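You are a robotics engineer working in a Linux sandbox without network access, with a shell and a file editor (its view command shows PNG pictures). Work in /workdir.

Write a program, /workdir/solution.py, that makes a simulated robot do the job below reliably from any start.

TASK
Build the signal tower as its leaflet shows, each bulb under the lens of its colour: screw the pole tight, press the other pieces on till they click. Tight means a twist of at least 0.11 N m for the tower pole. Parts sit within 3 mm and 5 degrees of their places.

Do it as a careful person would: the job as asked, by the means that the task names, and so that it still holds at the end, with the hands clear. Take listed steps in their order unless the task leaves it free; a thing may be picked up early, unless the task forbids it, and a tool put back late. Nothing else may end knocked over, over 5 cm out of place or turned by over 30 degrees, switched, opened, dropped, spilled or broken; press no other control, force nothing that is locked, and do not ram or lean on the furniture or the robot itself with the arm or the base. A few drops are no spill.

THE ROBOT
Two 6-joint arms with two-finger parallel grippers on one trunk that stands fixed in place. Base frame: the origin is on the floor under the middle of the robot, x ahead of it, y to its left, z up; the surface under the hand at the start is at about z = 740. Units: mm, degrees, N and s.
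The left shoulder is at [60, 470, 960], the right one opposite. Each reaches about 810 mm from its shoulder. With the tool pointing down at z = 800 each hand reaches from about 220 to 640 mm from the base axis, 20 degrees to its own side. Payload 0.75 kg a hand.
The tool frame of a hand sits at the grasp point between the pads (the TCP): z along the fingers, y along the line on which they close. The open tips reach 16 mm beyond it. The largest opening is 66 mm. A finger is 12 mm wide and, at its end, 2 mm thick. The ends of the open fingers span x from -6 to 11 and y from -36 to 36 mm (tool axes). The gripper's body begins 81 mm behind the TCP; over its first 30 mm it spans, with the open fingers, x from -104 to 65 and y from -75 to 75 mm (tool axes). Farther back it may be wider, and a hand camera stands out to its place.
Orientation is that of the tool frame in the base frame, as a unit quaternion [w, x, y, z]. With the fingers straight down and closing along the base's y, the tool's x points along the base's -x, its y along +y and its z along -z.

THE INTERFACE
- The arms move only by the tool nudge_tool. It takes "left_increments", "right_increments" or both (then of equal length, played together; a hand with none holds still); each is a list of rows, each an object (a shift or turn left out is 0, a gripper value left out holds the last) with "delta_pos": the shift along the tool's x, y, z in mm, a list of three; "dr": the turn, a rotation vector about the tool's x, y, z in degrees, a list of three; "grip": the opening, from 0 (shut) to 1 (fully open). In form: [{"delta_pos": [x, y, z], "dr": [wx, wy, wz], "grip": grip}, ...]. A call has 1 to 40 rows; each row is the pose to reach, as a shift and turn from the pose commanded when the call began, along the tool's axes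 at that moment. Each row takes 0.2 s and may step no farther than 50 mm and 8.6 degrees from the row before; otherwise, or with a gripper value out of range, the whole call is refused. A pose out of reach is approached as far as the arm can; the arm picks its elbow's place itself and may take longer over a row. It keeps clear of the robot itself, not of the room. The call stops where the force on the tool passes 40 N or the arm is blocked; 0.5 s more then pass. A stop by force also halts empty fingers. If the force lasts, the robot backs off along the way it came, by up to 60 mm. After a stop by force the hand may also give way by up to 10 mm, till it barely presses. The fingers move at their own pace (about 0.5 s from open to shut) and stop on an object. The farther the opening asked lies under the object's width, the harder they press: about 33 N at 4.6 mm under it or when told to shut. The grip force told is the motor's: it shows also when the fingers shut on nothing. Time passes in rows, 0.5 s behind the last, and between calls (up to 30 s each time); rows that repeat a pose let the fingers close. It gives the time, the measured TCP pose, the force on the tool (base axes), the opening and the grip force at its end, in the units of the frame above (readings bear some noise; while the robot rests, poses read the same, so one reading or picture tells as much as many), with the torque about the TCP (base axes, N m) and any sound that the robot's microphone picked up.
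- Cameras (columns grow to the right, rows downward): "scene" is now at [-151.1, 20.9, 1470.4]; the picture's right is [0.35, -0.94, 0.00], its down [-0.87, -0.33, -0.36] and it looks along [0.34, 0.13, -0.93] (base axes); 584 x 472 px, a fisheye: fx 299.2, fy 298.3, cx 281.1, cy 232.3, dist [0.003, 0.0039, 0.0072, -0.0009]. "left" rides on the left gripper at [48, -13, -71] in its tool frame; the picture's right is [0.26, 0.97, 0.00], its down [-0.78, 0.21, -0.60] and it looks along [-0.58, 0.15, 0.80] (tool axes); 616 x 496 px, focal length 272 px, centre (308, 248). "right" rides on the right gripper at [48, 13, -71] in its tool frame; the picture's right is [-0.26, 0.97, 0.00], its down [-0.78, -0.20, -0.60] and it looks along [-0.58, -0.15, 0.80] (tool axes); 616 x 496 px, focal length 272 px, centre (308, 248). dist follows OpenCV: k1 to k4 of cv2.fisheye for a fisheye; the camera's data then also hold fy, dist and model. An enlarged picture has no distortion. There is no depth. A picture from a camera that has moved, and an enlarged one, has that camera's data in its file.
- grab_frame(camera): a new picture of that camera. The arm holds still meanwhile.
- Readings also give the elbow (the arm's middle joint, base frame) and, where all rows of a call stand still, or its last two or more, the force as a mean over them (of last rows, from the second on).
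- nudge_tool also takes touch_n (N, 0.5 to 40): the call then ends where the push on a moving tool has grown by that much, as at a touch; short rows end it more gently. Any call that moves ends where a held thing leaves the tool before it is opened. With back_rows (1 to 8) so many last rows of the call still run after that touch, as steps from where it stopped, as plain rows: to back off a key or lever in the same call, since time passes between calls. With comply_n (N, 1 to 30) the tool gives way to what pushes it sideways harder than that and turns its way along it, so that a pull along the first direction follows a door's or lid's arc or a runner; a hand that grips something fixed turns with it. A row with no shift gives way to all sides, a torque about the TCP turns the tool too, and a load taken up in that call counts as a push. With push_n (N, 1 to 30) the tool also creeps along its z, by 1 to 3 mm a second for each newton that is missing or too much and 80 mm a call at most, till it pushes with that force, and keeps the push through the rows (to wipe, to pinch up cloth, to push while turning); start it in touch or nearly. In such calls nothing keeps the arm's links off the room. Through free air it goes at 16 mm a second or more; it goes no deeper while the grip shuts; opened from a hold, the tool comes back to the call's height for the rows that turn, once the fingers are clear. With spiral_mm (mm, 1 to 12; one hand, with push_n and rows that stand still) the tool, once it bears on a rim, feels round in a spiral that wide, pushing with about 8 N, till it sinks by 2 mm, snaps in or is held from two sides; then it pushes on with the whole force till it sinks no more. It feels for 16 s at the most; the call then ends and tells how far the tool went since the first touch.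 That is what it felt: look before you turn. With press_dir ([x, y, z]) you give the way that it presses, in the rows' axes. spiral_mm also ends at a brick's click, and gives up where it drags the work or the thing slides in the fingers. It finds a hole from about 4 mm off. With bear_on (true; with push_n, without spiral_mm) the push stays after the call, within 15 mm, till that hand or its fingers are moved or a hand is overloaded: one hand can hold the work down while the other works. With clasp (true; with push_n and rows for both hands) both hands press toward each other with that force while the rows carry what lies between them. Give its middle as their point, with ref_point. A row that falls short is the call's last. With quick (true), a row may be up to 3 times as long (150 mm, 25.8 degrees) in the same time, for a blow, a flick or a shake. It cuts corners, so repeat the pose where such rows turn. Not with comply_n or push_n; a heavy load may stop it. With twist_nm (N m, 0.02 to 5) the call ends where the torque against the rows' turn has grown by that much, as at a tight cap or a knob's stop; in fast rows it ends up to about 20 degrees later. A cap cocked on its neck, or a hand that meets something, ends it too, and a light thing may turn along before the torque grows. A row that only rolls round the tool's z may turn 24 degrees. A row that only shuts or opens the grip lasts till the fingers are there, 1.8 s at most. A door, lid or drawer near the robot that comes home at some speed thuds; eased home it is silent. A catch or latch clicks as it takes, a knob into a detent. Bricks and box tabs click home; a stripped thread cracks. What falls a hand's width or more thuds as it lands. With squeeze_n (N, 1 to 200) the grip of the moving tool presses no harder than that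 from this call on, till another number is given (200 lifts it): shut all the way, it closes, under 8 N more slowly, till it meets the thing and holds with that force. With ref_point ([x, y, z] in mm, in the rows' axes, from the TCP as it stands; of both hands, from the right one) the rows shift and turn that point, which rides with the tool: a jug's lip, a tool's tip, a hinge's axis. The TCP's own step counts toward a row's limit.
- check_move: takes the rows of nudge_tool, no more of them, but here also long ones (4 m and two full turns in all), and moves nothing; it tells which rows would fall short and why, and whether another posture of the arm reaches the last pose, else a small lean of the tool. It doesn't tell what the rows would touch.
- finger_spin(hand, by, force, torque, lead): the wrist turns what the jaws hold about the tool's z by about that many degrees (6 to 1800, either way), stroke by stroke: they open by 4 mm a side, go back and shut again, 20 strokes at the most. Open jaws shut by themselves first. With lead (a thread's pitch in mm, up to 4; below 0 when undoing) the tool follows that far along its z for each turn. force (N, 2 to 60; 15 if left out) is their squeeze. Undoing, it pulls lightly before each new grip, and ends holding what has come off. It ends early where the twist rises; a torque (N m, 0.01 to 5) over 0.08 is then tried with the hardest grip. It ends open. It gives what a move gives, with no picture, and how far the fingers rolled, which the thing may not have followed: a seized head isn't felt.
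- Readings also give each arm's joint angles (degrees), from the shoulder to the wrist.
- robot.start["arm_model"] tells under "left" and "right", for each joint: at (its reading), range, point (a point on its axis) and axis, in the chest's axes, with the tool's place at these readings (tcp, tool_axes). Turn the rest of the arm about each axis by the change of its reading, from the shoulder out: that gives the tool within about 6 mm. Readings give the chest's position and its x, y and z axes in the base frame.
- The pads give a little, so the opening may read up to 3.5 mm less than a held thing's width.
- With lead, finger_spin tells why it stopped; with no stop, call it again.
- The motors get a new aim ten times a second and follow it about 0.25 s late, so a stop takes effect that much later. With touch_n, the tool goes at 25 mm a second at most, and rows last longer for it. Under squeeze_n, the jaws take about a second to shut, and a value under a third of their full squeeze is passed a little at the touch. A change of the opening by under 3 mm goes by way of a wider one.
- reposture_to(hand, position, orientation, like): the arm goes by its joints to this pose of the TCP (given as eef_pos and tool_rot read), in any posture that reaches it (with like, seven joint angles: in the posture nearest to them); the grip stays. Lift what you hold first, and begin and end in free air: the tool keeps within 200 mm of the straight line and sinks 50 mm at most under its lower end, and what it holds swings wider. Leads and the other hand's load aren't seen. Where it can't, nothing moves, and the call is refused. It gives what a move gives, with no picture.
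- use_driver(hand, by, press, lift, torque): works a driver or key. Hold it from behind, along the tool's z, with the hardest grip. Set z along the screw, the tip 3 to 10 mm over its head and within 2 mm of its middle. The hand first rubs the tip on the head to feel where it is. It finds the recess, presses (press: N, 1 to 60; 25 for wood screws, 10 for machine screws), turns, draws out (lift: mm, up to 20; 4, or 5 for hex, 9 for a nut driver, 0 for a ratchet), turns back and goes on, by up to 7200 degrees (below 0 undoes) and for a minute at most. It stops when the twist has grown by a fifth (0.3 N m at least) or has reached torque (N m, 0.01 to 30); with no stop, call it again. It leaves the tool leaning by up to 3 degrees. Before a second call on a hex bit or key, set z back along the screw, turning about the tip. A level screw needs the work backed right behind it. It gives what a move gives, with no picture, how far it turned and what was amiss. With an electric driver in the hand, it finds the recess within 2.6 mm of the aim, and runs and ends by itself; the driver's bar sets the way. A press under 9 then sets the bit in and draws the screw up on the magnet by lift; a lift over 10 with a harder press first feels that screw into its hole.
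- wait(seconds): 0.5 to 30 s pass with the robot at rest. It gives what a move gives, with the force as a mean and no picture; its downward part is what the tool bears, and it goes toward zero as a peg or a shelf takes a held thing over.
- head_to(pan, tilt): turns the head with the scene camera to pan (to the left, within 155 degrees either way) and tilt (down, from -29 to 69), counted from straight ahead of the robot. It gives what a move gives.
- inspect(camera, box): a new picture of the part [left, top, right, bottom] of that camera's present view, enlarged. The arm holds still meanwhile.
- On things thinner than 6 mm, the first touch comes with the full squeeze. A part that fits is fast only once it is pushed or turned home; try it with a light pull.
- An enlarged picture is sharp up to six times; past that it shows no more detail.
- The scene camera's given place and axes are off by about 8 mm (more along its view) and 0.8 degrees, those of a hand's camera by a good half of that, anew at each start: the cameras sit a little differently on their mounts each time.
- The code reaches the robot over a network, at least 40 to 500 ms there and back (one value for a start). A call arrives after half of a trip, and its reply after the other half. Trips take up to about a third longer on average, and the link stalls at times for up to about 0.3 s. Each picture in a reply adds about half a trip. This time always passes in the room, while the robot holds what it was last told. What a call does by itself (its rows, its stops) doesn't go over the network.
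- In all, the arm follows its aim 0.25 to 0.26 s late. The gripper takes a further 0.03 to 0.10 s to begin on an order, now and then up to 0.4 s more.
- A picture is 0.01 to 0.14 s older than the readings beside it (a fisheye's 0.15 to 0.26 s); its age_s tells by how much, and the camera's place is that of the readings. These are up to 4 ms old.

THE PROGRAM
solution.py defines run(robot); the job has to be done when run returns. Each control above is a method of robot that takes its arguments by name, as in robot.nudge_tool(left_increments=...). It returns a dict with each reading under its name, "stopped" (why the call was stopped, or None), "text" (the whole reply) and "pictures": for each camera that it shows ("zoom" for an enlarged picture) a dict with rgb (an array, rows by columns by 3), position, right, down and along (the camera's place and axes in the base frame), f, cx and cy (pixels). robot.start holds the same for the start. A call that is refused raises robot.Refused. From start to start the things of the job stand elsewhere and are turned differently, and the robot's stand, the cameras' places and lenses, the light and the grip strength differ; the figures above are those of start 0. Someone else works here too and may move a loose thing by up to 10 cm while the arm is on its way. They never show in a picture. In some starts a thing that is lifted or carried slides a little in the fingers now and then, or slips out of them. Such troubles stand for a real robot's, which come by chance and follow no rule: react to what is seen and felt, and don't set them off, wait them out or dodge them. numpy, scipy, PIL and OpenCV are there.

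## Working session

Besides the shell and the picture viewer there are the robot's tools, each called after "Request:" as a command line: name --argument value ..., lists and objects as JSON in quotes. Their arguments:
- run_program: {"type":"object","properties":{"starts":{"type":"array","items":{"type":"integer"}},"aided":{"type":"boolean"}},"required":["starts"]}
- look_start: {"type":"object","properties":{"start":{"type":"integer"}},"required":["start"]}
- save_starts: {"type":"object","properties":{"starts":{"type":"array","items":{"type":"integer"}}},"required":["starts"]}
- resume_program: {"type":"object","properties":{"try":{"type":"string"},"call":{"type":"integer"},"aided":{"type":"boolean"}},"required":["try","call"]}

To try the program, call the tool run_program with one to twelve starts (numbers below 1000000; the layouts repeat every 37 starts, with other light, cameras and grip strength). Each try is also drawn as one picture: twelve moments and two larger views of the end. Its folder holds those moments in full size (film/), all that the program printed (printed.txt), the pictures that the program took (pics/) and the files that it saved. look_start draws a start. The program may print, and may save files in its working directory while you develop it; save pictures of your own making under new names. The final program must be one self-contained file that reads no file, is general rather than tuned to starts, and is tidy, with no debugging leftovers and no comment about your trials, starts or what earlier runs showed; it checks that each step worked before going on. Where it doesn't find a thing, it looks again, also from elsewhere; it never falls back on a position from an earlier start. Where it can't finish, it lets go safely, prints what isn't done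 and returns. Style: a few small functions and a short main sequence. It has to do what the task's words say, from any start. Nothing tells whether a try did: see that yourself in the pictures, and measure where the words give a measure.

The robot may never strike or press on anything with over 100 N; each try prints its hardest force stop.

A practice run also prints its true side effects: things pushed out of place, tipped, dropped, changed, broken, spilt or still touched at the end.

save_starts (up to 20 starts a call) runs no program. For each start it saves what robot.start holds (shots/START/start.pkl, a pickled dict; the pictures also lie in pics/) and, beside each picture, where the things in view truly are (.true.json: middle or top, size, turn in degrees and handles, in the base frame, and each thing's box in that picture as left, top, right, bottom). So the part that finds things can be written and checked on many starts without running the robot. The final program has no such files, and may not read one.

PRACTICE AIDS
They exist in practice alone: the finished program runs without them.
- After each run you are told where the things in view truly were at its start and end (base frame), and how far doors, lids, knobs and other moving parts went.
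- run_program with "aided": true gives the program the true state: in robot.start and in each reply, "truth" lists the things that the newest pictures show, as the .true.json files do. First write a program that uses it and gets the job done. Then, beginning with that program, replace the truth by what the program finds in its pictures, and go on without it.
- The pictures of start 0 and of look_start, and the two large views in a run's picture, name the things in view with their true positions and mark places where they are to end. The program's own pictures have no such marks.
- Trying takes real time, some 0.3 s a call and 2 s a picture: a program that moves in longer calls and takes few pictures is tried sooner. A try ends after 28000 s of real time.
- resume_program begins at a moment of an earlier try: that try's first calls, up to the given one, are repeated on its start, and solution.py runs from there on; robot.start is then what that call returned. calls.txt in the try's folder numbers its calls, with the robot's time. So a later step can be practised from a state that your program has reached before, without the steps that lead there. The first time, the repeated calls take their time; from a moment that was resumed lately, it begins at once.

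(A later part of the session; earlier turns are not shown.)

Request:
run_program --starts '[0,1,2,3,4,5,6,7,8,9]' --aided true

```text
start 0: the program ran to its end; ended at 843 s after 439 calls; force stops 0; side effects: none; picture: runs/027_start0/film.png
truly, at the start (base frame, mm): foot collar middle [464.0, -174.0, 747.0], turned -175.0 degrees; tower pole middle [478.0, -255.0, 772.0], turned 47.0 degrees; terminal housing middle [476.0, 74.0, 765.0], turned -47.0 degrees; green bulb middle [308.0, -198.0, 754.0], turned -117.0 degrees; green lens middle [299.0, 83.0, 767.0], turned -170.0 degrees; amber bulb middle [359.0, 260.0, 754.0], turned -138.0 degrees; amber lens middle [279.0, -32.0, 767.0], turned 15.0 degrees; red bulb middle [381.0, 139.0, 754.0], turned -112.0 degrees; red lens middle [289.0, -313.0, 767.0], turned 15.0 degrees; tower buzzer middle [433.0, -333.0, 756.0], turned 148.0 degrees; top cover middle [296.0, 224.0, 748.0], turned -97.0 degrees; tower foot middle [430.0, -75.0, 758.0], turned -90.0 degrees; clamp plate middle [680.0, 355.0, 744.0], turned 0.0 degrees; signal tower leaflet middle [690.0, -135.0, 873.0], turned -91.0 degrees
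truly, at the end (base frame, mm): foot collar middle [383.0, -17.0, 761.0], turned -109.0 degrees; tower pole middle [383.0, -17.0, 796.0], turned 31.0 degrees; terminal housing middle [383.0, -17.0, 840.0], turned -60.0 degrees; green lens middle [383.0, -17.0, 878.0], turned -168.0 degrees; amber bulb middle [383.0, -17.0, 910.0], turned 170.0 degrees; amber lens middle [383.0, -17.0, 918.0], turned 4.0 degrees; red bulb middle [383.0, -17.0, 950.0], turned -124.0 degrees; red lens middle [383.0, -17.0, 958.0], turned -11.0 degrees; tower buzzer middle [383.0, -17.0, 987.0], turned -180.0 degrees; top cover middle [383.0, -17.0, 1005.0], turned -78.0 degrees
Trouble: the foot is not where it was.
The signal tower is built.

start 1: the program ran to its end; ended at 977 s after 489 calls; force stops 0; side effects: none; picture: runs/027_start1/film.png
truly, at the start (base frame, mm): foot collar middle [609.0, 142.0, 747.0], turned -144.0 degrees; tower pole middle [420.0, -120.0, 772.0], turned 143.0 degrees; terminal housing middle [486.0, -58.0, 765.0], turned 0.0 degrees; green bulb middle [468.0, -127.0, 754.0], turned 24.0 degrees; green lens middle [521.0, 353.0, 767.0], turned 15.0 degrees; amber bulb middle [707.0, 211.0, 754.0], turned -66.0 degrees; amber lens middle [556.0, -160.0, 767.0], turned 137.0 degrees; red bulb middle [480.0, 150.0, 754.0], turned 82.0 degrees; red lens middle [466.0, -206.0, 767.0], turned -107.0 degrees; tower buzzer middle [681.0, -219.0, 756.0], turned 98.0 degrees; top cover middle [426.0, 26.0, 748.0], turned -132.0 degrees; tower foot middle [580.0, 25.0, 758.0], turned -90.0 degrees
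truly, at the end (base frame, mm): foot collar middle [421.0, 38.0, 761.0], turned 175.0 degrees; tower pole middle [419.0, 41.0, 796.0], turned 114.0 degrees; terminal housing middle [419.0, 41.0, 840.0], turned -4.0 degrees; green bulb middle [419.0, 41.0, 870.0], turned 128.0 degrees; green lens middle [419.0, 41.0, 878.0], turned -20.0 degrees; amber bulb middle [419.0, 41.0, 910.0], turned -94.0 degrees; amber lens middle [419.0, 41.0, 918.0], turned 85.0 degrees; red bulb middle [419.0, 41.0, 950.0], turned 64.0 degrees; red lens middle [419.0, 41.0, 958.0], turned -69.0 degrees; tower buzzer middle [419.0, 41.0, 987.0], turned 131.0 degrees; top cover middle [419.0, 41.0, 1005.0], turned -132.0 degrees
The signal tower is built.

start 2: the program ran to its end; ended at 875 s after 453 calls; force stops 0; side effects: none; picture: runs/027_start2/film.png
truly, at the start (base frame, mm): foot collar middle [344.0, 198.0, 747.0], turned 39.0 degrees; tower pole middle [507.0, 282.0, 772.0], turned 157.0 degrees; terminal housing middle [361.0, -94.0, 765.0], turned -73.0 degrees; green bulb middle [270.0, -126.0, 754.0], turned -99.0 degrees; green lens middle [584.0, 342.0, 767.0], turned -154.0 degrees; amber bulb middle [292.0, 70.0, 754.0], turned -62.0 degrees; amber lens middle [537.0, -131.0, 767.0], turned 162.0 degrees; red bulb middle [298.0, 314.0, 754.0], turned -68.0 degrees; red lens middle [548.0, 142.0, 767.0], turned -120.0 degrees; tower buzzer middle [513.0, -33.0, 756.0], turned 98.0 degrees; top cover middle [327.0, 1.0, 748.0], turned 110.0 degrees; tower foot middle [430.0, 75.0, 758.0], turned -90.0 degrees; signal tower leaflet middle [729.0, 66.0, 873.0], turned -92.0 degrees
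truly, at the end (base frame, mm): foot collar middle [413.0, 36.0, 761.0], turned 27.0 degrees; tower pole middle [414.0, 35.0, 796.0], turned 127.0 degrees; terminal housing middle [413.0, 35.0, 839.0], turned -68.0 degrees; green lens middle [413.0, 35.0, 877.0], turned 168.0 degrees; amber lens middle [413.0, 35.0, 918.0], turned -178.0 degrees; red bulb middle [413.0, 35.0, 950.0], turned -41.0 degrees; red lens middle [413.0, 35.0, 958.0], turned -136.0 degrees; tower buzzer middle [537.0, -11.0, 765.0], turned 91.0 degrees; top cover middle [327.0, 1.0, 748.0], turned 110.0 degrees
Trouble: the right arm was stopped: stopped in row 8 (right hand): the held thing left the tool; the commanded pose is now the measured one.
Trouble: the right hand meets something on its way down.
Trouble: the right arm was stopped: stopped in row 8 (right hand): the held thing left the tool; the commanded pose is now the measured one.
Trouble: the buzzer is nowhere to be seen.
Not done: g failed. Not mounted: buzzer, cover.

start 3: the program ran to its end; ended at 888 s after 480 calls; force stops 0; side effects: none; picture: runs/027_start3/film.png
truly, at the start (base frame, mm): foot collar middle [337.0, 239.0, 747.0], turned 10.0 degrees; tower pole middle [632.0, -292.0, 772.0], turned 143.0 degrees; terminal housing middle [343.0, -112.0, 765.0], turned 69.0 degrees; green bulb middle [354.0, -20.0, 754.0], turned 78.0 degrees; green lens middle [375.0, 99.0, 767.0], turned -177.0 degrees; amber bulb middle [555.0, 29.0, 754.0], turned 85.0 degrees; amber lens middle [494.0, -209.0, 767.0], turned -97.0 degrees; red bulb middle [484.0, 200.0, 754.0], turned 90.0 degrees; red lens middle [317.0, -308.0, 767.0], turned 100.0 degrees; tower buzzer middle [393.0, -212.0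, 756.0], turned -3.0 degrees; top cover middle [551.0, 104.0, 748.0], turned -25.0 degrees; tower foot middle [480.0, -75.0, 758.0], turned -90.0 degrees; signal tower leaflet middle [728.0, 36.0, 873.0], turned -95.0 degrees
truly, at the end (base frame, mm): foot collar middle [321.0, 0.0, 761.0], turned -26.0 degrees; tower pole middle [318.0, 0.0, 796.0], turned 173.0 degrees; terminal housing middle [318.0, 0.0, 840.0], turned 79.0 degrees; green bulb middle [318.0, 0.0, 870.0], turned 76.0 degrees; green lens middle [318.0, 0.0, 878.0], turned -174.0 degrees; amber bulb middle [318.0, 0.0, 910.0], turned 81.0 degrees; amber lens middle [318.0, 0.0, 918.0], turned -67.0 degrees; red bulb middle [318.0, 0.0, 950.0], turned 60.0 degrees; red lens middle [318.0, 0.0, 958.0], turned 159.0 degrees; tower buzzer middle [318.0, 0.0, 987.0], turned 20.0 degrees; top cover middle [318.0, 0.0, 1005.0], turned -50.0 degrees; hose coupling middle [580.0, 465.0, 752.0], turned -90.0 degrees
The signal tower is built.

start 4: the program ran to its end; ended at 2777 s after 1520 calls; force stops 0; side effects: none; picture: runs/027_start4/film.png
truly, at the start (base frame, mm): foot collar middle [503.0, -190.0, 747.0], turned 139.0 degrees; tower pole middle [465.0, -266.0, 772.0], turned 171.0 degrees; terminal housing middle [310.0, 13.0, 765.0], turned 134.0 degrees; green bulb middle [345.0, -59.0, 754.0], turned -90.0 degrees; green lens middle [480.0, 89.0, 767.0], turned -146.0 degrees; amber bulb middle [300.0, -230.0, 754.0], turned -78.0 degrees; amber lens middle [301.0, -296.0, 767.0], turned 101.0 degrees; red bulb middle [468.0, 155.0, 754.0], turned -175.0 degrees; red lens middle [403.0, -194.0, 767.0], turned 180.0 degrees; tower buzzer middle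 [302.0, -139.0, 756.0], turned -91.0 degrees; top cover middle [338.0, 143.0, 748.0], turned -36.0 degrees; tower foot middle [430.0, -75.0, 758.0], turned -90.0 degrees; signal tower leaflet middle [712.0, -121.0, 873.0], turned -91.0 degrees
truly, at the end (base frame, mm): foot collar middle [395.0, -42.0, 761.0], turned 149.0 degrees; tower pole middle [394.0, -42.0, 796.0], turned -164.0 degrees; terminal housing middle [394.0, -42.0, 840.0], turned 138.0 degrees; green bulb middle [394.0, -42.0, 871.0], turned -84.0 degrees; green lens middle [394.0, -42.0, 878.0], turned -161.0 degrees; amber lens middle [394.0, -42.0, 918.0], turned 114.0 degrees; red bulb middle [394.0, -42.0, 950.0], turned 163.0 degrees; red lens middle [394.0, -42.0, 958.0], turned -170.0 degrees; tower buzzer middle [394.0, -42.0, 987.0], turned -98.0 degrees; top cover middle [394.0, -42.0, 1005.0], turned -54.0 degrees; hose coupling middle [530.0, 465.0, 752.0], turned -90.0 degrees
Trouble: a joint of the tower is not fast.
Trouble: a joint of the tower is not fast.
Trouble: a joint of the tower is not fast.
Trouble: a joint of the tower is not fast.
Not done: g failed. Not mounted: nothing.

start 5: the program ran to its end; ended at 970 s after 459 calls; force stops 0; side effects: none; picture: runs/027_start5/film.png
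truly, at the start (base frame, mm): foot collar middle [355.0, 354.0, 747.0], turned -114.0 degrees; tower pole middle [385.0, -47.0, 772.0], turned 31.0 degrees; terminal housing middle [495.0, 270.0, 765.0], turned 134.0 degrees; green bulb middle [353.0, -156.0, 754.0], turned -176.0 degrees; green lens middle [298.0, 148.0, 767.0], turned 58.0 degrees; amber bulb middle [422.0, 183.0, 754.0], turned 139.0 degrees; amber lens middle [451.0, -208.0, 767.0], turned -142.0 degrees; red bulb middle [399.0, 104.0, 754.0], turned 98.0 degrees; red lens middle [330.0, 46.0, 767.0], turned -133.0 degrees; tower buzzer middle [455.0, -124.0, 756.0], turned 158.0 degrees; top cover middle [520.0, 160.0, 748.0], turned -76.0 degrees; tower foot middle [480.0, 25.0, 758.0], turned -90.0 degrees; signal tower leaflet middle [762.0, 24.0, 873.0], turned -96.0 degrees
truly, at the end (base frame, mm): foot collar middle [382.0, 41.0, 761.0], turned -164.0 degrees; tower pole middle [380.0, 42.0, 796.0], turned 19.0 degrees; terminal housing middle [380.0, 42.0, 840.0], turned 104.0 degrees; green lens middle [380.0, 42.0, 878.0], turned 59.0 degrees; amber bulb middle [380.0, 42.0, 910.0], turned 126.0 degrees; amber lens middle [380.0, 42.0, 918.0], turned -118.0 degrees; red bulb middle [380.0, 42.0, 950.0], turned 157.0 degrees; red lens middle [380.0, 42.0, 958.0], turned -179.0 degrees; tower buzzer middle [380.0, 42.0, 987.0], turned 174.0 degrees; top cover middle [380.0, 42.0, 1005.0], turned -94.0 degrees; hose coupling middle [580.0, 565.0, 752.0], turned -90.0 degrees
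Trouble: the red lens is not where it was.
The signal tower is built.

start 6: the program ran to its end; ended at 1424 s after 597 calls; force stops 0; side effects: tower housing is still touched; tower green lens is still touched; picture: runs/027_start6/film.png
truly, at the start (base frame, mm): foot collar middle [521.0, 233.0, 747.0], turned 180.0 degrees; tower pole middle [305.0, -329.0, 772.0], turned 142.0 degrees; terminal housing middle [278.0, 57.0, 765.0], turned 50.0 degrees; green bulb middle [300.0, -50.0, 754.0], turned 66.0 degrees; green lens middle [343.0, 180.0, 767.0], turned -49.0 degrees; amber bulb middle [511.0, 146.0, 754.0], turned -70.0 degrees; amber lens middle [403.0, -257.0, 767.0], turned -103.0 degrees; red bulb middle [345.0, 105.0, 754.0], turned -161.0 degrees; red lens middle [493.0, -195.0, 767.0], turned -13.0 degrees; tower buzzer middle [538.0, 41.0, 756.0], turned 150.0 degrees; top cover middle [442.0, 38.0, 748.0], turned 2.0 degrees; tower foot middle [430.0, -75.0, 758.0], turned -90.0 degrees
truly, at the end (base frame, mm): foot collar middle [369.0, -26.0, 761.0], turned 147.0 degrees; tower pole middle [368.0, -28.0, 796.0], turned 166.0 degrees; terminal housing middle [195.0, -84.0, 759.0], turned 1.0 degrees; green lens middle [195.0, -122.0, 760.0], turned -3.0 degrees; amber bulb middle [195.0, -154.0, 760.0], turned -179.0 degrees; amber lens middle [321.0, -192.0, 765.0], turned 159.0 degrees; red bulb middle [310.0, -222.0, 765.0], turned 160.0 degrees; red lens middle [307.0, -229.0, 765.0], turned -20.0 degrees; tower buzzer middle [297.0, -256.0, 765.0], turned 160.0 degrees; top cover middle [291.0, -273.0, 765.0], turned -20.0 degrees
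Trouble: the fingers missed the green bulb.
Trouble: the foot is not where it was.
Trouble: the foot is nowhere to be seen.
Trouble: the foot is nowhere to be seen.
Trouble: the foot is nowhere to be seen.
Not done: g failed. Not mounted: nothing.

start 7: the program ran to its end; ended at 931 s after 435 calls; force stops 0; side effects: none; picture: runs/027_start7/film.png
truly, at the start (base frame, mm): foot collar middle [413.0, 232.0, 747.0], turned 159.0 degrees; tower pole middle [432.0, -126.0, 772.0], turned 144.0 degrees; terminal housing middle [327.0, 325.0, 765.0], turned 161.0 degrees; green bulb middle [329.0, -180.0, 754.0], turned -43.0 degrees; green lens middle [530.0, 131.0, 767.0], turned 128.0 degrees; amber bulb middle [330.0, 407.0, 754.0], turned 109.0 degrees; amber lens middle [506.0, 283.0, 767.0], turned 150.0 degrees; red bulb middle [287.0, 384.0, 754.0], turned 1.0 degrees; red lens middle [281.0, -96.0, 767.0], turned 43.0 degrees; tower buzzer middle [397.0, -25.0, 756.0], turned -137.0 degrees; top cover middle [290.0, 154.0, 748.0], turned -64.0 degrees; tower foot middle [430.0, 75.0, 758.0], turned -90.0 degrees; signal tower leaflet middle [702.0, 157.0, 873.0], turned -97.0 degrees; hose coupling middle [530.0, 615.0, 752.0], turned -90.0 degrees; clamp plate middle [680.0, 505.0, 744.0], turned 0.0 degrees
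truly, at the end (base frame, mm): foot collar middle [279.0, 43.0, 761.0], turned 107.0 degrees; tower pole middle [278.0, 43.0, 796.0], turned 159.0 degrees; terminal housing middle [278.0, 43.0, 840.0], turned 155.0 degrees; green lens middle [278.0, 43.0, 878.0], turned 102.0 degrees; amber bulb middle [278.0, 43.0, 910.0], turned 13.0 degrees; amber lens middle [278.0, 43.0, 918.0], turned 109.0 degrees; red lens middle [278.0, 43.0, 958.0], turned 51.0 degrees; tower buzzer middle [278.0, 43.0, 987.0], turned -123.0 degrees; top cover middle [278.0, 43.0, 1005.0], turned -39.0 degrees; hose coupling middle [530.0, 615.0, 752.0], turned -90.0 degrees
Trouble: the cover is not where it was.
The signal tower is built.

start 8: the program ran to its end; ended at 985 s after 503 calls; force stops 0; side effects: none; picture: runs/027_start8/film.png
truly, at the start (base frame, mm): foot collar middle [376.0, -42.0, 747.0], turned -27.0 degrees; tower pole middle [610.0, -221.0, 772.0], turned -47.0 degrees; terminal housing middle [526.0, 147.0, 765.0], turned -152.0 degrees; green bulb middle [317.0, -329.0, 754.0], turned 35.0 degrees; green lens middle [444.0, 59.0, 767.0], turned -8.0 degrees; amber bulb middle [278.0, -113.0, 754.0], turned 77.0 degrees; amber lens middle [333.0, -229.0, 767.0], turned 13.0 degrees; red bulb middle [532.0, 3.0, 754.0], turned -59.0 degrees; red lens middle [571.0, -294.0, 767.0], turned -98.0 degrees; tower buzzer middle [445.0, -283.0, 756.0], turned -161.0 degrees; top cover middle [441.0, 255.0, 748.0], turned 46.0 degrees; tower foot middle [480.0, -125.0, 758.0], turned -90.0 degrees
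truly, at the end (base frame, mm): foot collar middle [319.0, 53.0, 761.0], turned -97.0 degrees; tower pole middle [319.0, 52.0, 796.0], turned -138.0 degrees; terminal housing middle [319.0, 52.0, 840.0], turned -174.0 degrees; green lens middle [319.0, 52.0, 878.0], turned 57.0 degrees; amber lens middle [319.0, 52.0, 918.0], turned 36.0 degrees; red lens middle [319.0, 52.0, 958.0], turned -53.0 degrees; tower buzzer middle [319.0, 52.0, 987.0], turned -123.0 degrees; top cover middle [319.0, 52.0, 1005.0], turned 17.0 degrees
Trouble: the collar is not where it was.
The signal tower is built.

start 9: the program ran to its end; ended at 905 s after 496 calls; force stops 0; side effects: none; picture: runs/027_start9/film.png
truly, at the start (base frame, mm): foot collar middle [515.0, 281.0, 747.0], turned -160.0 degrees; tower pole middle [433.0, 15.0, 772.0], turned -120.0 degrees; terminal housing middle [408.0, 141.0, 765.0], turned -171.0 degrees; green bulb middle [482.0, -183.0, 754.0], turned -10.0 degrees; green lens middle [341.0, 210.0, 767.0], turned -92.0 degrees; amber bulb middle [438.0, -46.0, 754.0], turned -166.0 degrees; amber lens middle [552.0, -232.0, 767.0], turned 83.0 degrees; red bulb middle [358.0, 70.0, 754.0], turned -177.0 degrees; red lens middle [391.0, -270.0, 767.0], turned 175.0 degrees; tower buzzer middle [514.0, 106.0, 756.0], turned 70.0 degrees; top cover middle [600.0, 104.0, 748.0], turned -148.0 degrees; tower foot middle [530.0, -75.0, 758.0], turned -90.0 degrees
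truly, at the end (base frame, mm): foot collar middle [386.0, -4.0, 761.0], turned 171.0 degrees; tower pole middle [384.0, -4.0, 796.0], turned -114.0 degrees; terminal housing middle [384.0, -4.0, 840.0], turned 177.0 degrees; green bulb middle [384.0, -4.0, 870.0], turned 41.0 degrees; green lens middle [384.0, -4.0, 878.0], turned -105.0 degrees; amber bulb middle [384.0, -4.0, 910.0], turned -115.0 degrees; amber lens middle [384.0, -4.0, 918.0], turned 112.0 degrees; red bulb middle [384.0, -4.0, 950.0], turned -150.0 degrees; red lens middle [384.0, -4.0, 958.0], turned -161.0 degrees; tower buzzer middle [384.0, -4.0, 987.0], turned 52.0 degrees; top cover middle [384.0, -4.0, 1005.0], turned -169.0 degrees
The signal tower is built.
```

```bash
cd /workdir; for k in 0 1 2 3 4 5 6 7 8 9; do echo "=== $k"; grep -E "MOUNT|heard|PRINT|SEAT_MISS|FIRM_UP|PRESS_FROM|MAKE_FAST|stopped" runs/027_start$k/log.txt | cut -c1-170 | head -60; done | cut -c1-150 > /tmp/o.txt; grep -A45 "=== 0" /tmp/o.txt | head -50; for k in 0 1 2 3 4 5 6 7 8 9; do echo "=== $k"; grep -E "SEAT_MISS|FIRM_UP" runs/027_start$k/log.txt | cut -c1-150; done
```

```text
=== 0
#26 t47 c12 MOUNT  collar
#51 t89 c22 SEAT_MISS right collar -> [ 0.7 -0.1  0.3] collar(388 -13 754 t0) foot(388 -13 740 t0)
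#52 t92 c22 MOUNT  pole
#95 t161 c32 SEAT_MISS right pole 3.500 -> [0.7 0.4 6.2] pole(388 -13 771 t0) foot(388 -13 740 t0)
#97 t164 c33 SEAT_MISS right pole 6.155 -> [0.6 0.4 6.6] pole(388 -13 771 t0) foot(388 -13 740 t0)
#101 t172 c34 SEAT_MISS right pole 6.620 -> [0.7 0.3 7.2] pole(388 -13 771 t0) foot(388 -13 740 t0)
#135 t254 c35    !!  stopped in row 10 (right hand): the torque grew by the amount asked; t []
#144 t268 c35 FIRM_UP right  -> 0.256 pole(388 -13 771 t0) foot(388 -13 740 t0)
#146 t268 c36 SEAT_MISS right pole -> [0.7 0.2 0.5] pole(383 -17 764 t0) foot(383 -17 740 t0)
#147 t271 c36 MOUNT  housing
#172 t317 c44    !!   ['heard: snap']
#175 t322 c44 MOUNT  green bulb
#200 t370 c52    !!   ['heard: snap']
#203 t375 c52 MOUNT  green lens
#227 t421 c61    !!   ['heard: snap']
#230 t426 c61 MOUNT  amber bulb
#256 t471 c69    !!   ['heard: snap']
#259 t475 c69 MOUNT  amber lens
#283 t521 c80    !!   ['heard: snap']
#286 t525 c80 MOUNT  red bulb
#313 t578 c90    !!   ['heard: snap, pop']
#316 t583 c90 MOUNT  red lens
#340 t635 c103    !!   ['heard: snap']
#343 t640 c103 MOUNT  buzzer
#367 t683 c113    !!   ['heard: snap']
#370 t687 c113 MOUNT  cover
#405 t760 c127    !!   ['heard: snap']
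#408 t765 c127 MAKE_FAST 
#408 t765 c127 PRESS_FROM_SIDE  housing
#411 t777 c130 PRINT Trouble: the foot is not where it was.
#421 t795 c136 MAKE_FAST 
#421 t795 c136 PRESS_FROM_SIDE  housing
#435 t831 c145    !!   ['heard: snap']
#438 t836 c145 PRINT The signal tower is built.
=== 1
#81 t148 c37 MOUNT  collar
#107 t219 c101 SEAT_MISS left collar -> [0.6 0.7 0.4] collar(420 35 754 t0) foot(419 35 740 t0)
#108 t222 c101 MOUNT  pole
#138 t270 c109 SEAT_MISS left pole 3.500 -> [-0.7 -0.1  7. ] pole(419 35 771 t0) foot(419 35 740 t0)
#141 t275 c111 SEAT_MISS left pole 7.000 -> [-0.9 -0.1  7.3] pole(419 35 771 t0) foot(419 35 740 t0)
#145 t284 c112 SEAT_MISS left pole 7.341 -> [-1.5  0.6  6.7] pole(419 35 771 t0) foot(419 35 740 t0)
#179 t368 c112    !!  stopped in row 8 (left hand): the torque grew by the amount asked; the []
#188 t382 c112 FIRM_UP left  -> 0.164 pole(419 35 771 t0) foot(419 35 740 t0)
#190 t383 c113 SEAT_MISS left pole -> [-0.8  0.3 -0. ] pole(420 41 764 t0) foot(420 41 740 t0)
#191 t387 c113 MOUNT  housing
=== 0
#51 t89 c22 SEAT_MISS right collar -> [ 0.7 -0.1  0.3] collar(388 -13 754 t0) foot(388 -13 740 t0)
#95 t161 c32 SEAT_MISS right pole 3.500 -> [0.7 0.4 6.2] pole(388 -13 771 t0) foot(388 -13 740 t0)
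#97 t164 c33 SEAT_MISS right pole 6.155 -> [0.6 0.4 6.6] pole(388 -13 771 t0) foot(388 -13 740 t0)
#101 t172 c34 SEAT_MISS right pole 6.620 -> [0.7 0.3 7.2] pole(388 -13 771 t0) foot(388 -13 740 t0)
#144 t268 c35 FIRM_UP right  -> 0.256 pole(388 -13 771 t0) foot(388 -13 740 t0)
#146 t268 c36 SEAT_MISS right pole -> [0.7 0.2 0.5] pole(383 -17 764 t0) foot(383 -17 740 t0)
=== 1
#107 t219 c101 SEAT_MISS left collar -> [0.6 0.7 0.4] collar(420 35 754 t0) foot(419 35 740 t0)
#138 t270 c109 SEAT_MISS left pole 3.500 -> [-0.7 -0.1  7. ] pole(419 35 771 t0) foot(419 35 740 t0)
#141 t275 c111 SEAT_MISS left pole 7.000 -> [-0.9 -0.1  7.3] pole(419 35 771 t0) foot(419 35 740 t0)
#145 t284 c112 SEAT_MISS left pole 7.341 -> [-1.5  0.6  6.7] pole(419 35 771 t0) foot(419 35 740 t0)
#188 t382 c112 FIRM_UP left  -> 0.164 pole(419 35 771 t0) foot(419 35 740 t0)
#190 t383 c113 SEAT_MISS left pole -> [-0.8  0.3 -0. ] pole(420 41 764 t0) foot(420 41 740 t0)
=== 2
#52 t88 c21 SEAT_MISS left collar -> [0.3 0.3 0.6] collar(416 33 754 t0) foot(417 32 740 t0)
#83 t137 c30 SEAT_MISS left pole 3.500 -> [-0.5 -0.4  8.6] pole(417 33 771 t0) foot(417 33 740 t0)
#85 t140 c31 SEAT_MISS left pole 8.632 -> [-0.9  0.4  8.7] pole(417 33 771 t0) foot(417 33 740 t0)
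#88 t146 c32 SEAT_MISS left pole 8.672 -> [-0.3  0.6  8.3] pole(417 33 771 t0) foot(417 33 740 t0)
#131 t243 c32 FIRM_UP left  -> 0.208 pole(417 33 771 t0) foot(417 33 740 t0)
#133 t244 c33 SEAT_MISS left pole -> [ 0.6 -0.5  0.4] pole(414 35 764 t0) foot(414 35 740 t0)
=== 3
#89 t170 c37 SEAT_MISS left collar -> [1.7 0.3 0.4] collar(326 -2 754 t0) foot(325 -3 740 t0)
#149 t272 c51 SEAT_MISS right pole 3.500 -> [-2.4 -2.4  7. ] pole(325 -3 771 t0) foot(325 -3 740 t0)
#152 t278 c53 SEAT_MISS right pole 7.017 -> [-1.1 -1.4  5.6] pole(325 -3 771 t0) foot(325 -3 740 t0)
#154 t281 c54 SEAT_MISS right pole 5.619 -> [-1.1 -1.4  5.9] pole(325 -3 771 t0) foot(325 -3 740 t0)
#197 t375 c54 FIRM_UP right  -> 0.212 pole(325 -3 771 t0) foot(325 -3 740 t0)
#199 t376 c55 SEAT_MISS right pole -> [-0.4 -0.9 -0.8] pole(318 0 764 t0) foot(318 0 740 t0)
=== 4
#67 t122 c34 SEAT_MISS right collar -> [ 2.5 -0.9  0.6] collar(421 -39 754 t0) foot(418 -38 740 t0)
#85 t152 c39 SEAT_MISS right collar -> [ 0.4 -0.5  0.5] collar(419 -38 754 t0) foot(418 -38 740 t0)
#121 t209 c49 SEAT_MISS right pole 3.500 -> [-1.6 -1.5  5. ] pole(419 -38 771 t0) foot(419 -38 740 t0)
#123 t212 c50 SEAT_MISS right pole 5.039 -> [-1.4 -1.5  5.4] pole(419 -38 771 t0) foot(419 -38 740 t0)
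#127 t220 c51 SEAT_MISS right pole 5.439 -> [-1.3 -1.5  5.4] pole(419 -38 771 t0) foot(419 -38 740 t0)
#170 t314 c52 FIRM_UP right  -> 0.195 pole(419 -38 771 t0) foot(419 -38 740 t0)
#172 t314 c53 SEAT_MISS right pole -> [-1.4 -1.6 -1. ] pole(418 -32 764 t0) foot(418 -32 740 t0)
=== 5
#90 t195 c57 SEAT_MISS left collar -> [ 0.8 -0.4  0.4] collar(384 36 754 t0) foot(383 36 740 t0)
#124 t256 c66 SEAT_MISS left pole 3.500 -> [ 0.6 -0.4  7.3] pole(383 37 771 t0) foot(383 37 740 t0)
#126 t259 c68 SEAT_MISS left pole 7.273 -> [-0.7 -0.5  7.9] pole(383 37 771 t0) foot(383 37 740 t0)
#129 t266 c69 SEAT_MISS left pole 7.868 -> [-0.7 -0.7  7.6] pole(383 37 771 t0) foot(383 37 740 t0)
#172 t366 c69 FIRM_UP left  -> 0.335 pole(383 37 771 t0) foot(383 37 740 t0)
#174 t367 c70 SEAT_MISS left pole -> [ 0.4 -0.5  0.4] pole(380 42 764 t0) foot(380 42 740 t0)
=== 6
#62 t137 c30 SEAT_MISS left collar -> [-1.   1.3  0.3] collar(370 -24 754 t0) foot(371 -25 740 t0)
#108 t237 c42 SEAT_MISS right pole 3.500 -> [-1.3 -1.6  5.2] pole(371 -25 771 t0) foot(371 -25 740 t0)
#110 t241 c44 SEAT_MISS right pole 5.236 -> [-0.6 -0.5  5.8] pole(371 -25 771 t0) foot(371 -25 740 t0)
#114 t250 c45 SEAT_MISS right pole 5.782 -> [0.2 0.3 6.7] pole(371 -25 771 t0) foot(371 -25 740 t0)
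#157 t356 c45 FIRM_UP right  -> 0.201 pole(371 -25 771 t0) foot(371 -25 740 t0)
#159 t358 c46 SEAT_MISS right pole -> [0.6 0.5 0.4] pole(369 -29 764 t0) foot(369 -29 740 t0)
=== 7
#52 t104 c22 SEAT_MISS left collar -> [ 1.2 -0.2  0.3] collar(282 38 754 t0) foot(281 38 740 t0)
#91 t195 c32 SEAT_MISS left pole 3.500 -> [-0.   0.   7.5] pole(281 38 771 t0) foot(281 38 740 t0)
#93 t198 c33 SEAT_MISS left pole 7.528 -> [ 0.4 -0.5  7.3] pole(281 38 771 t0) foot(281 38 740 t0)
#95 t202 c34 SEAT_MISS left pole 7.285 -> [ 0.5 -0.6  7.4] pole(281 38 771 t0) foot(281 38 740 t0)
#138 t307 c35 FIRM_UP left  -> 0.123 pole(281 38 771 t0) foot(281 38 740 t0)
#152 t331 c35 FIRM_UP left  -> 0.266 pole(281 38 771 t0) foot(281 38 740 t0)
#154 t333 c36 SEAT_MISS left pole -> [ 0.5 -0.5  0.5] pole(278 43 764 t0) foot(278 43 740 t0)
=== 8
#100 t198 c41 SEAT_MISS left collar -> [0.5 1.  0.3] collar(322 47 754 t0) foot(322 46 740 t0)
#171 t343 c70 SEAT_MISS left pole 3.500 -> [-0.4  0.7  5.2] pole(322 46 771 t0) foot(322 46 740 t0)
#174 t348 c71 SEAT_MISS left pole 5.171 -> [ 0.3 -0.2  6.8] pole(322 46 771 t0) foot(322 46 740 t0)
#177 t354 c72 SEAT_MISS left pole 6.789 -> [ 0.5 -0.5  7.1] pole(322 46 771 t0) foot(322 46 740 t0)
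#220 t451 c72 FIRM_UP left  -> 0.326 pole(322 46 771 t0) foot(322 46 740 t0)
#222 t452 c73 SEAT_MISS left pole -> [ 0.5 -0.6  0.4] pole(319 52 764 t0) foot(319 52 740 t0)
=== 9
#108 t180 c37 SEAT_MISS left collar -> [ 1.5 -0.1  0.4] collar(389 1 754 t0) foot(387 1 740 t0)
#157 t269 c48 SEAT_MISS right pole 3.500 -> [-1.3 -1.4  5.2] pole(387 1 771 t0) foot(387 1 740 t0)
#161 t276 c49 SEAT_MISS right pole 5.160 -> [-0.7 -0.6  6.2] pole(387 1 771 t0) foot(387 1 740 t0)
#165 t284 c50 SEAT_MISS right pole 6.247 -> [-0.2 -0.2  6.6] pole(387 1 771 t0) foot(387 1 740 t0)
#208 t374 c51 FIRM_UP right  -> 0.231 pole(387 1 771 t0) foot(387 1 740 t0)
#210 t374 c52 SEAT_MISS right pole -> [0.5 0.  0.2] pole(384 -4 764 t0) foot(384 -4 740 t0)
```

```bash
cd /workdir; ls runs/027_start1 | grep -v fit | head -20; ls runs/027_start1/pics | head; ls runs/027_start1/pics | wc -l; sed -n '/SCREW_TIGHT/,/MOUNT  housing/p' runs/027_start1/log.txt | cut -c1-190 | tail -62
```

```text
calls.txt
film
film.png
find0006.jpg
find0008.jpg
log.txt
moves.pkl
pics
printed.txt
solution.py
views.pkl
000_left.json
000_left.png
000_right.json
000_right.png
000_scene.json
000_scene.png
005_zoom.json
005_zoom.png
006_zoom.json
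006_zoom.png
278
#140 t275 c110    settle l n2 miss [-0.7  0.2 -0.5] lag [-1.1  2.6 -7.1]
#141 t275 c110    fit pole sc 0.62 moved [-2.3  0.9  0.5] tilt 2.0 base [421.3  37.3 769.8] pole(419 35 771 t0)
#141 t275 c111    fit tower sc 0.61 moved [-0.4  0.6  0.2] tilt 0.6 base [421.9  37.5 738.4] foot(419 35 740 t0)
#141 t275 c111    level_by l E [-1.2 -1.6 -0. ]
#141 t275 c111 SEAT_MISS left pole 7.000 -> [-0.9 -0.1  7.3] pole(419 35 771 t0) foot(419 35 740 t0)
#144 t284 c111    settle l n3 miss [0.2 0.2 0.9] lag [-0.6  2.2 -3.2]
#145 t284 c111    fit pole sc 0.57 moved [-2.7  0.2 -0.1] tilt 1.3 base [420.8  37.5 769.6] pole(419 35 771 t0)
#145 t284 c112    fit tower sc 0.63 moved [-0.5 -0.3  0.5] tilt 0.4 base [422.2  37.  738.9] foot(419 35 740 t0)
#145 t284 c112    level_by l E [-1.4 -1.9 -0. ]
#145 t284 c112 SEAT_MISS left pole 7.341 -> [-1.5  0.6  6.7] pole(419 35 771 t0) foot(419 35 740 t0)
#146 t287 c112    roll l -150 -> -150 lag -0.8 read [422.6  38.4 810.6] F [-1.8  3.3  1.8] T [0.05, -0.03, -0.03]
#147 t289 c112    grip l 0 w 23.8 gf 33.1 read [420.9  37.9 808.4]
#148 t291 c112    press l 10N read [420.8  38.1 808.3] held [422.4  37.5 764.5] F [-1.1 -0.3 10.9] T [-0.22, -0.35, 0.03]
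#149 t295 c112    roll l 270 -> 120 lag 1.0 read [418.6  37.4 806. ] F [-7.5  4.7  7.5] T [-0.35, -0.25, 0.05]
#150 t297 c112    press l 0N read [418.6  37.3 806.2] held [418.9  39.4 762.5] F [-15.7  16.7   0.2] T [-0.46, -0.32, -0.01]
#151 t299 c112    grip l 0.65 w 42.5 gf 0.0 read [418.4  37.3 805.4]
#152 t302 c112    roll l -270 -> -150 lag -0.5 read [421.2  39.  804.9] F [-2.7  1.9 -0.7] T [-0.26, -0.11, 0.02]
#153 t304 c112    grip l 0 w 23.5 gf 32.9 read [419.8  38.5 805.2]
#154 t305 c112    press l 10N read [419.6  38.6 804.5] held [420.9  38.2 760.7] F [-1.9 -0.9  9.7] T [-0.09, -0.5, 0.03]
#155 t310 c112    roll l 270 -> 120 lag 0.9 read [417.2  38.8 802.2] F [-2.8  0.8  6.4] T [-0.22, -0.16, 0.03]
#156 t312 c112    press l 0N read [418.2  39.2 802.4] held [418.3  41.5 758.7] F [-9.5  9.1 -0.7] T [-0.11, 0.0, 0.01]
#157 t314 c112    grip l 0.65 w 42.8 gf 0.0 read [417.8  39.3 801.3]
#158 t317 c112    roll l -270 -> -150 lag -0.6 read [421.7  40.1 803.1] F [ 7.9 -8.6  0.9] T [0.18, 0.27, 0.01]
#159 t318 c112    grip l 0 w 23.6 gf 33.1 read [420.   38.7 803. ]
#160 t320 c112    press l 10N read [419.9  38.8 802.9] held [421.3  38.5 759.1] F [-9.   8.8  5.9] T [-0.18, -0.55, 0.01]
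#161 t324 c112    roll l 270 -> 120 lag 0.6 read [420.1  39.7 800.2] F [ 5.4 -7.1  5.5] T [0.26, 0.06, 0.03]
#162 t326 c112    press l 0N read [420.   39.6 800.2] held [420.3  41.8 756.5] F [ 1.5 -2.9 -0.3] T [0.1, 0.11, 0.06]
#163 t328 c112    grip l 0.65 w 42.8 gf 0.0 read [420.4  39.8 800.3]
#164 t331 c112    roll l -270 -> -150 lag -0.7 read [421.1  40.9 800.3] F [ 6.3 -7.6  0.4] T [0.14, 0.18, 0.01]
#165 t332 c112    grip l 0 w 23.7 gf 32.7 read [419.2  39.5 800.2]
#166 t334 c112    press l 10N read [419.   39.7 799.8] held [420.2  39.5 756. ] F [ 3.3 -4.4  8.5] T [-0.17, -0.08, -0.02]
#167 t339 c112    roll l 270 -> 120 lag 0.5 read [418.2  40.2 797.6] F [-1.9 -0.2  7.6] T [-0.04, -0.1, 0.05]
#168 t341 c112    press l 0N read [418.3  40.  798. ] held [418.4  42.5 754.3] F [-16.6  18.4  -0.7] T [-0.36, -0.18, 0.03]
#169 t343 c112    grip l 0.65 w 42.5 gf 0.0 read [418.4  40.1 798. ]
#170 t346 c112    roll l -270 -> -150 lag -0.5 read [420.3  40.9 797.3] F [ 2.1 -3.7 -1.1] T [-0.01, 0.02, -0.01]
#171 t348 c112    grip l 0 w 23.6 gf 33.1 read [418.9  40.4 797.6]
#172 t350 c112    press l 10N read [419.   40.6 797.3] held [420.2  40.5 753.5] F [  9.2 -12.3  10. ] T [0.37, 0.11, 0.02]
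#173 t354 c112    roll l 270 -> 120 lag 0.4 read [418.9  41.1 795.4] F [ 3.6 -6.8  5.4] T [0.2, 0.16, 0.04]
#174 t356 c112    press l 0N read [418.8  41.1 795.7] held [418.9  43.6 752. ] F [-12.5  15.2  -0.9] T [-0.4, -0.24, 0.07]
#175 t359 c112    grip l 0.65 w 42.7 gf 0.1 read [418.9  41.2 795.7]
#176 t362 c112    roll l -270 -> -150 lag -0.3 read [421.   40.2 797.3] F [ 7.  -7.8 -2. ] T [0.09, 0.09, 0.02]
#177 t364 c112    grip l 0 w 23.8 gf 33.4 read [419.8  39.7 797.3]
#178 t365 c112    press l 10N read [419.9  39.9 797.3] held [421.2  39.8 753.5] F [-11.8  14.    3.8] T [-0.29, -0.57, 0.0]
#179 t368 c112    !!  stopped in row 8 (left hand): the torque grew by the amount asked; the []
#179 t368 c112    roll l 270 -> -47 lag 0.0 read [420.   42.2 796. ] F [-2.8  4.3  0.9] T [-0.38, -0.07, -0.21]
#180 t369 c112    press l 8N read [419.8  42.2 795.9] held [418.   41.3 752.1] F [ 11.9 -13.    6.9] T [0.17, 0.32, -0.14]
#181 t371 c112    roll l 10 -> -37 lag 2.7 read [420.4  42.7 795.8] F [  8.5 -10.9   7.2] T [0.04, 0.22, 0.35]
#182 t372 c112    press l 13N read [420.5  43.  795.9] held [418.6  42.2 752.1] F [0.5 0.  5.9] T [-0.18, -0.31, 0.32]
#183 t374 c112    roll l 10 -> -27 lag 2.7 read [420.5  43.2 795.7] F [-6.1  8.1  4.9] T [-0.26, -0.25, 0.37]
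#184 t375 c112    press l 18N read [420.6  43.3 795.6] held [418.5  42.7 751.9] F [-8.3 10.2  7.6] T [-0.41, -0.26, 0.28]
#185 t377 c112    roll l 10 -> -17 lag 2.5 read [420.6  43.6 795.4] F [-8.5 10.6  7.2] T [-0.25, -0.27, 0.25]
#186 t379 c112    press l 0N read [420.4  43.3 796.8] held [418.   43.4 753.1] F [-6.1  8.  -2.1] T [0.07, 0.11, 0.02]
#187 t381 c112    grip l 1 w 65.9 gf 0.0 read [420.9  41.6 796.6]
#188 t382 c112    roll l 8 -> -9 lag 1.7 read [421.1  41.4 797.1] F [-5.   6.8 -3.4] T [-0.25, -0.17, 0.02]
#188 t382 c112 FIRM_UP left  -> 0.164 pole(419 35 771 t0) foot(419 35 740 t0)
#189 t383 c112    roll l 10 -> -0 lag 0.2 read [420.9  41.3 797.7] F [ 0.5  0.7 -2. ] T [0.01, 0.01, 0.06]
#190 t383 c113    fit pole sc 0.55 moved [-2.3  7.3 -0.3] tilt 0.9 base [420.7  44.  762.6] pole(420 41 764 t0)
#190 t383 c113    fit tower sc 0.70 moved [-0.9  7.  -0.2] tilt 1.0 base [421.9  43.5 738.6] foot(420 41 740 t0)
#190 t383 c113    level_by l E [-1. -1.  0.]
#190 t383 c113 SEAT_MISS left pole -> [-0.8  0.3 -0. ] pole(420 41 764 t0) foot(420 41 740 t0)
#191 t387 c113    glide l miss [-0.2  0.6 -2.6] turn [0.1 0.2 0.1]
#191 t387 c113 MOUNT  housing
```

```bash
cd /workdir; sed -n '/def centre_collar/,/^def [a-z_]*(/p' dev/src_026/*.py | head -50; for k in 4 6; do echo == $k; grep -E "heard|PRINT|PRESS_FROM|MOUNT" runs/027_start$k/log.txt | cut -c1-120 | head -60; done
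```

```text
def centre_collar(bench, hand):
    """The collar has play round the pole. Shutting the fingers on it, square to the tower, shoves it to the middle."""
    collar = PARTS[1]
    for _ in range(4):
        sight_tower(bench, hand, 0, 20)
        base = hand.sighting[0]
        view = hand.look((base, FOOT.radius + 6, 90))
        view.covers.append(POLE.cover(base + PARTS[2].seat * UP))
        miss = (locate(view, COLLAR, base + collar.seat * UP, UP, 5, 0.5).base - base) * [1, 1, 0]
        if np.linalg.norm(miss) < 1.9:
            return
        offset = (np.degrees(np.arctan2(miss[1], miss[0])) - hand.heading(base)) % 180 - 90
        pose = grasp_pose(collar, base + collar.seat * UP, tool_axes(hand.heading(base) + offset, 0))
        travel(hand, raised(pose, 75), bench.posts())
        for shift in (miss + 22 * UP, miss + 13 * UP, miss + 5 * UP, 2 * UP):
            base = spot_upright(hand, bench.tower, base, 8)
            hand.settle(grasp_pose(collar, base + collar.seat * UP + shift, pose[1]), 1.1, run_in=shift[2] > 20)
        hand.grip(0, squeeze_n=12)
        hand.grip(1)
        hand.rise(60)


def mount(bench, part):
== 4
#31 t54 c21 MOUNT  collar
#86 t154 c39 MOUNT  pole
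#173 t317 c53 MOUNT  housing
#198 t362 c61    !!   ['heard: snap']
#201 t366 c61 MOUNT  green bulb
#230 t422 c74    !!   ['heard: snap']
#231 t423 c74    !!   ['heard: pop']
#233 t426 c74 MOUNT  green lens
#258 t473 c84    !!   ['heard: snap']
#261 t477 c85 MOUNT  amber bulb
#286 t530 c96    !!   ['heard: snap']
#289 t535 c96 MOUNT  amber lens
#317 t583 c106    !!   ['heard: snap']
#320 t588 c106 MOUNT  red bulb
#344 t634 c118    !!   ['heard: snap']
#347 t638 c118 MOUNT  red lens
#388 t718 c133    !!   ['heard: snap, pop']
#391 t723 c133 MOUNT  buzzer
#412 t758 c142    !!   ['heard: snap']
#415 t763 c142 MOUNT  cover
#440 t807 c153    !!   ['heard: snap']
#443 t812 c153 PRESS_FROM_SIDE  housing
#460 t841 c162    !!   ['heard: snap']
#463 t846 c162 PRESS_FROM_SIDE  housing
#493 t900 c171    !!   ['heard: pop']
#498 t909 c171 PRESS_FROM_SIDE  housing
#515 t938 c180    !!   ['heard: snap']
#518 t943 c180 PRESS_FROM_SIDE  green lens
#539 t984 c188    !!   ['heard: pop']
#542 t988 c188    !!   ['heard: snap']
#545 t993 c188 PRESS_FROM_SIDE  amber lens
#562 t1028 c198    !!   ['heard: pop']
#573 t1043 c198 PRESS_FROM_SIDE  red lens
#601 t1097 c210 PRESS_FROM_SIDE  buzzer
#633 t1155 c220 PRESS_FROM_SIDE  cover
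#665 t1212 c230 PRESS_FROM_SIDE  housing
#681 t1246 c239    !!   ['heard: snap']
#684 t1250 c239 PRESS_FROM_SIDE  housing
#709 t1297 c247    !!   ['heard: pop']
#714 t1304 c247 PRINT Trouble: a joint of the tower is not fast.
#724 t1319 c252 PRESS_FROM_SIDE  housing
#739 t1354 c261    !!   ['heard: snap']
#742 t1359 c261 PRESS_FROM_SIDE  housing
#774 t1409 c269 PRESS_FROM_SIDE  housing
#806 t1467 c276 PRESS_FROM_SIDE  green lens
#828 t1507 c284    !!   ['heard: pop']
#834 t1516 c284 PRESS_FROM_SIDE  amber lens
#851 t1553 c295    !!   ['heard: pop']
#861 t1569 c295 PRESS_FROM_SIDE  red lens
#880 t1606 c303    !!   ['heard: snap']
#883 t1610 c303 PRESS_FROM_SIDE  buzzer
#901 t1648 c314    !!   ['heard: pop']
#903 t1650 c314    !!   ['heard: pop, snap']
#906 t1655 c314 PRESS_FROM_SIDE  cover
#936 t1709 c324 PRESS_FROM_SIDE  housing
#953 t1741 c332    !!   ['heard: snap']
#956 t1745 c332 PRESS_FROM_SIDE  housing
#982 t1796 c341    !!   ['heard: pop']
#987 t1804 c341 PRINT Trouble: a joint of the tower is not fast.
#997 t1820 c346 PRESS_FROM_SIDE  housing
== 6
#27 t55 c20 MOUNT  collar
#63 t141 c30 MOUNT  pole
#160 t361 c46 MOUNT  housing
#188 t420 c54    !!   ['heard: snap']
#191 t425 c54 MOUNT  green bulb
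#212 t470 c63 PRINT Trouble: the fingers missed the green bulb.
#223 t487 c70 MOUNT  green bulb
#248 t556 c86    !!   ['heard: snap, pop']
#251 t561 c86 MOUNT  green lens
#272 t600 c94    !!   ['heard: snap']
#275 t605 c94 MOUNT  amber bulb
#311 t678 c104    !!   ['heard: snap']
#314 t683 c104 MOUNT  amber lens
#340 t740 c115    !!   ['heard: snap']
#343 t745 c115 MOUNT  red bulb
#385 t839 c129    !!   ['heard: snap']
#388 t844 c129 MOUNT  red lens
#426 t932 c146    !!   ['heard: snap']
#429 t937 c146 MOUNT  buzzer
#459 t1009 c162    !!   ['heard: snap']
#462 t1014 c162 MOUNT  cover
#491 t1076 c173    !!   ['heard: snap']
#503 t1101 c176    !!   ['heard: pop']
#505 t1106 c176    !!   ['heard: pop, snap']
#508 t1110 c176    !!   ['heard: thud']
#508 t1110 c176 PRESS_FROM_SIDE  housing
#511 t1123 c179 PRINT Trouble: the foot is not where it was.
#539 t1239 c233 PRESS_FROM_SIDE  housing
#539 t1239 c233 PRINT Trouble: the foot is nowhere to be seen.
#565 t1325 c271 PRESS_FROM_SIDE  housing
#565 t1325 c271 PRINT Trouble: the foot is nowhere to be seen.
#591 t1414 c312 PRESS_FROM_SIDE  housing
#591 t1414 c312 PRINT Trouble: the foot is nowhere to be seen.
#595 t1420 c312 PRINT Not done: g failed. Not mounted: nothing.
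```

```bash
cd /workdir; sed -n '/MOUNT  cover/,/#511/p' runs/027_start6/log.txt | cut -c1-200 | tail -50
```

```text
#471 t1030 c166    fit cover sc 0.69 moved [-0.2  0.3  0.1] tilt 0.0 base [446.8  39.1 748.1] cover(442 38 740 t0)
#471 t1030 c166    level_by l E [ 4.  -1.8 -0.1]
#472 t1033 c166    settle l n1 miss [-0.1 -0.5 -0.3] lag [-0.8 -2.4 -7.4]
#473 t1034 c166    grip l 0 w 48.7 gf 25.3 read [447.2  38.7 769.3]
#474 t1036 c166    glide l miss [ 0.5 -2.   1.6] turn [-0.3 -0.7 -0. ]
#475 t1036 c166    DRIFT [0.2 0.4 0.4] [-0.2  0.1 -0. ]
#475 t1036 c167    fit cover sc 0.63 moved [0.4 0.3 0.9] tilt 0.2 base [446.7  41.1 782.3] cover(443 40 773 t1)
#475 t1036 c167 PUT_ON  left 20
#477 t1041 c167    DRIFT [-0.2 -0.3 -1. ] [-0.2 -0.  -0.1]
#477 t1041 c167    fit cover sc 0.61 moved [-0.4 -0.4 -0.4] tilt 0.5 base [ 367.9  -26.2 1017.7] cover(371 -29 1010 t2)
#477 t1041 c169    fit tower sc 0.68 moved [-0.5  0.   1.7] tilt 0.2 base [366.1 -25.9 747.9] foot(368 -28 740 t0)
#477 t1041 c169    level_by l E [ 3.5 -3.3 -0. ]
#479 t1049 c169    settle l n2 miss [ 1.2  0.2 -3.7] lag [  1.1  -1.  -11.5]
#480 t1049 c170    fit cover sc 0.63 moved [-0.  -0.  -0.3] tilt 0.2 base [ 364.2  -25.8 1025.3] cover(367 -29 1019 t0)
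#480 t1049 c171    fit tower sc 0.69 moved [-0.2  0.4 -0.4] tilt 0.1 base [364.9 -25.  747.5] foot(368 -28 740 t0)
#480 t1049 c171    level_by l E [ 3.5 -3.4 -0. ]
#483 t1058 c171    settle l n3 miss [ 2.1 -1.   2.3] lag [ 2.1 -1.3 -5. ]
#484 t1058 c171    fit cover sc 0.62 moved [-0.1 -0.2  0.3] tilt 0.3 base [ 362.9  -24.3 1010.4] cover(366 -27 1003 t1)
#484 t1058 c172    fit tower sc 0.72 moved [ 1.  -0.3 -0. ] tilt 0.4 base [364.7 -25.8 747.5] foot(368 -28 740 t0)
#484 t1058 c172    level_by l E [ 3.5 -3.8  0. ]
#487 t1067 c172    settle l n3 miss [-0.6  0.2  1.3] lag [ 0.1 -0.1 -9.6]
#488 t1067 c173    fit cover sc 0.60 moved [-0.1 -0.2 -0. ] tilt 0.5 base [ 367.   -26.  1011.2] cover(370 -28 1004 t1)
#488 t1067 c173    fit tower sc 0.72 moved [-0.6 -0.4  0.3] tilt 0.4 base [367.3 -25.4 747.8] foot(368 -28 740 t0)
#488 t1067 c173    level_by l E [ 3.4 -3.4 -0. ]
#491 t1076 c173    !!   ['heard: snap']
#491 t1076 c173    settle l n3 miss [-0.6  1.  -4.2] lag [ 0.2  1.1 -8.2]
#492 t1076 c174    fit cover sc 0.67 moved [-0.1  0.   0.5] tilt 0.4 base [ 366.2  -27.3 1017.6] cover(369 -30 1010 t1)
#492 t1076 c174    fit tower sc 0.38 moved [ 0.8 -1.9  1.6] tilt 0.6 base [366.2 -30.2 749.4] foot(368 -28 740 t0)
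#492 t1076 c174    level_by l E [ 4.  -3.4 -0. ]
#495 t1086 c174    settle l n3 miss [-0.  -0.8 -2.8] lag [  0.2   2.  -13.6]
#496 t1086 c175    fit cover sc 0.67 moved [-0.1 -0.2  0. ] tilt 0.7 base [ 366.3  -26.6 1017.3] cover(369 -29 1010 t1)
#496 t1086 c176    fit tower sc 0.70 moved [-0.2  0.5 10.7] tilt 0.5 base [364.4 -26.1 760.2] foot(368 -28 740 t0)
#496 t1086 c176    level_by l E [ 3.9 -3.9 -0. ]
#498 t1092 c176    settle l n2 miss [0.4 0.3 0.5] lag [ 0.6 -0.2 -6.7]
#499 t1094 c176    press l 0N read [ 368.4  -29.7 1038.2] held [ 368.1  -29.4 1017.6] F [ 5.6 -9.9 10.3] T [0.03, -0.04, 0.04]
#500 t1096 c176    press l 3N read [ 368.   -29.2 1038.1] held [ 367.7  -28.9 1017.5] F [ 3.5 -6.9 10.4] T [-0.33, -0.2, 0.03]
#501 t1097 c176    press l 7N read [ 366.7  -27.4 1038.1] held [ 366.4  -27.  1017.5] F [  9.5 -15.4  20.4] T [0.27, -0.01, 0.01]
#502 t1099 c176    press l 12N read [ 364.5  -25.3 1037.5] held [ 364.   -24.6 1016.9] F [-7.3  9.   9.9] T [-0.18, -0.34, 0.07]
#503 t1101 c176    !!   ['heard: pop']
#503 t1101 c176    press l 18N read [ 363.5  -23.6 1036.9] held [ 362.9  -22.7 1016.3] F [-9.7 10.8 14.4] T [-0.11, -0.23, 0.03]
#504 t1102 c176    press l 24N read [ 362.8  -22.7 1033.3] held [ 362.   -21.5 1012.7] F [-12.3  17.2  15. ] T [-0.2, -0.23, 0.04]
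#505 t1106 c176    !!   ['heard: pop, snap']
#505 t1106 c176    press l 0N read [ 366.6  -27.4 1033.9] held [ 366.2  -26.8 1013.3] F [0.1 0.1 4.1] T [0.43, 0.15, 0.0]
#505 t1106 c176 PRESS_HOME left -> True cover(369 -29 1010 t1) foot(368 -28 740 t0)
#507 t1108 c176    grip l 1 w 65.9 gf 0.3 read [ 366.5  -27.  1033.9]
#508 t1110 c176    !!   ['heard: thud']
#508 t1110 c176    glide l miss [  9.3 -16.1  11.2] turn [-0.5 -0.2 -0.2]
#508 t1110 c176 MAKE_FAST 
#508 t1110 c176 PRESS_FROM_SIDE  housing
#511 t1123 c176    DRIFT [ 1.9  1.  -1.7] [0.1 0.2 0.2]
```

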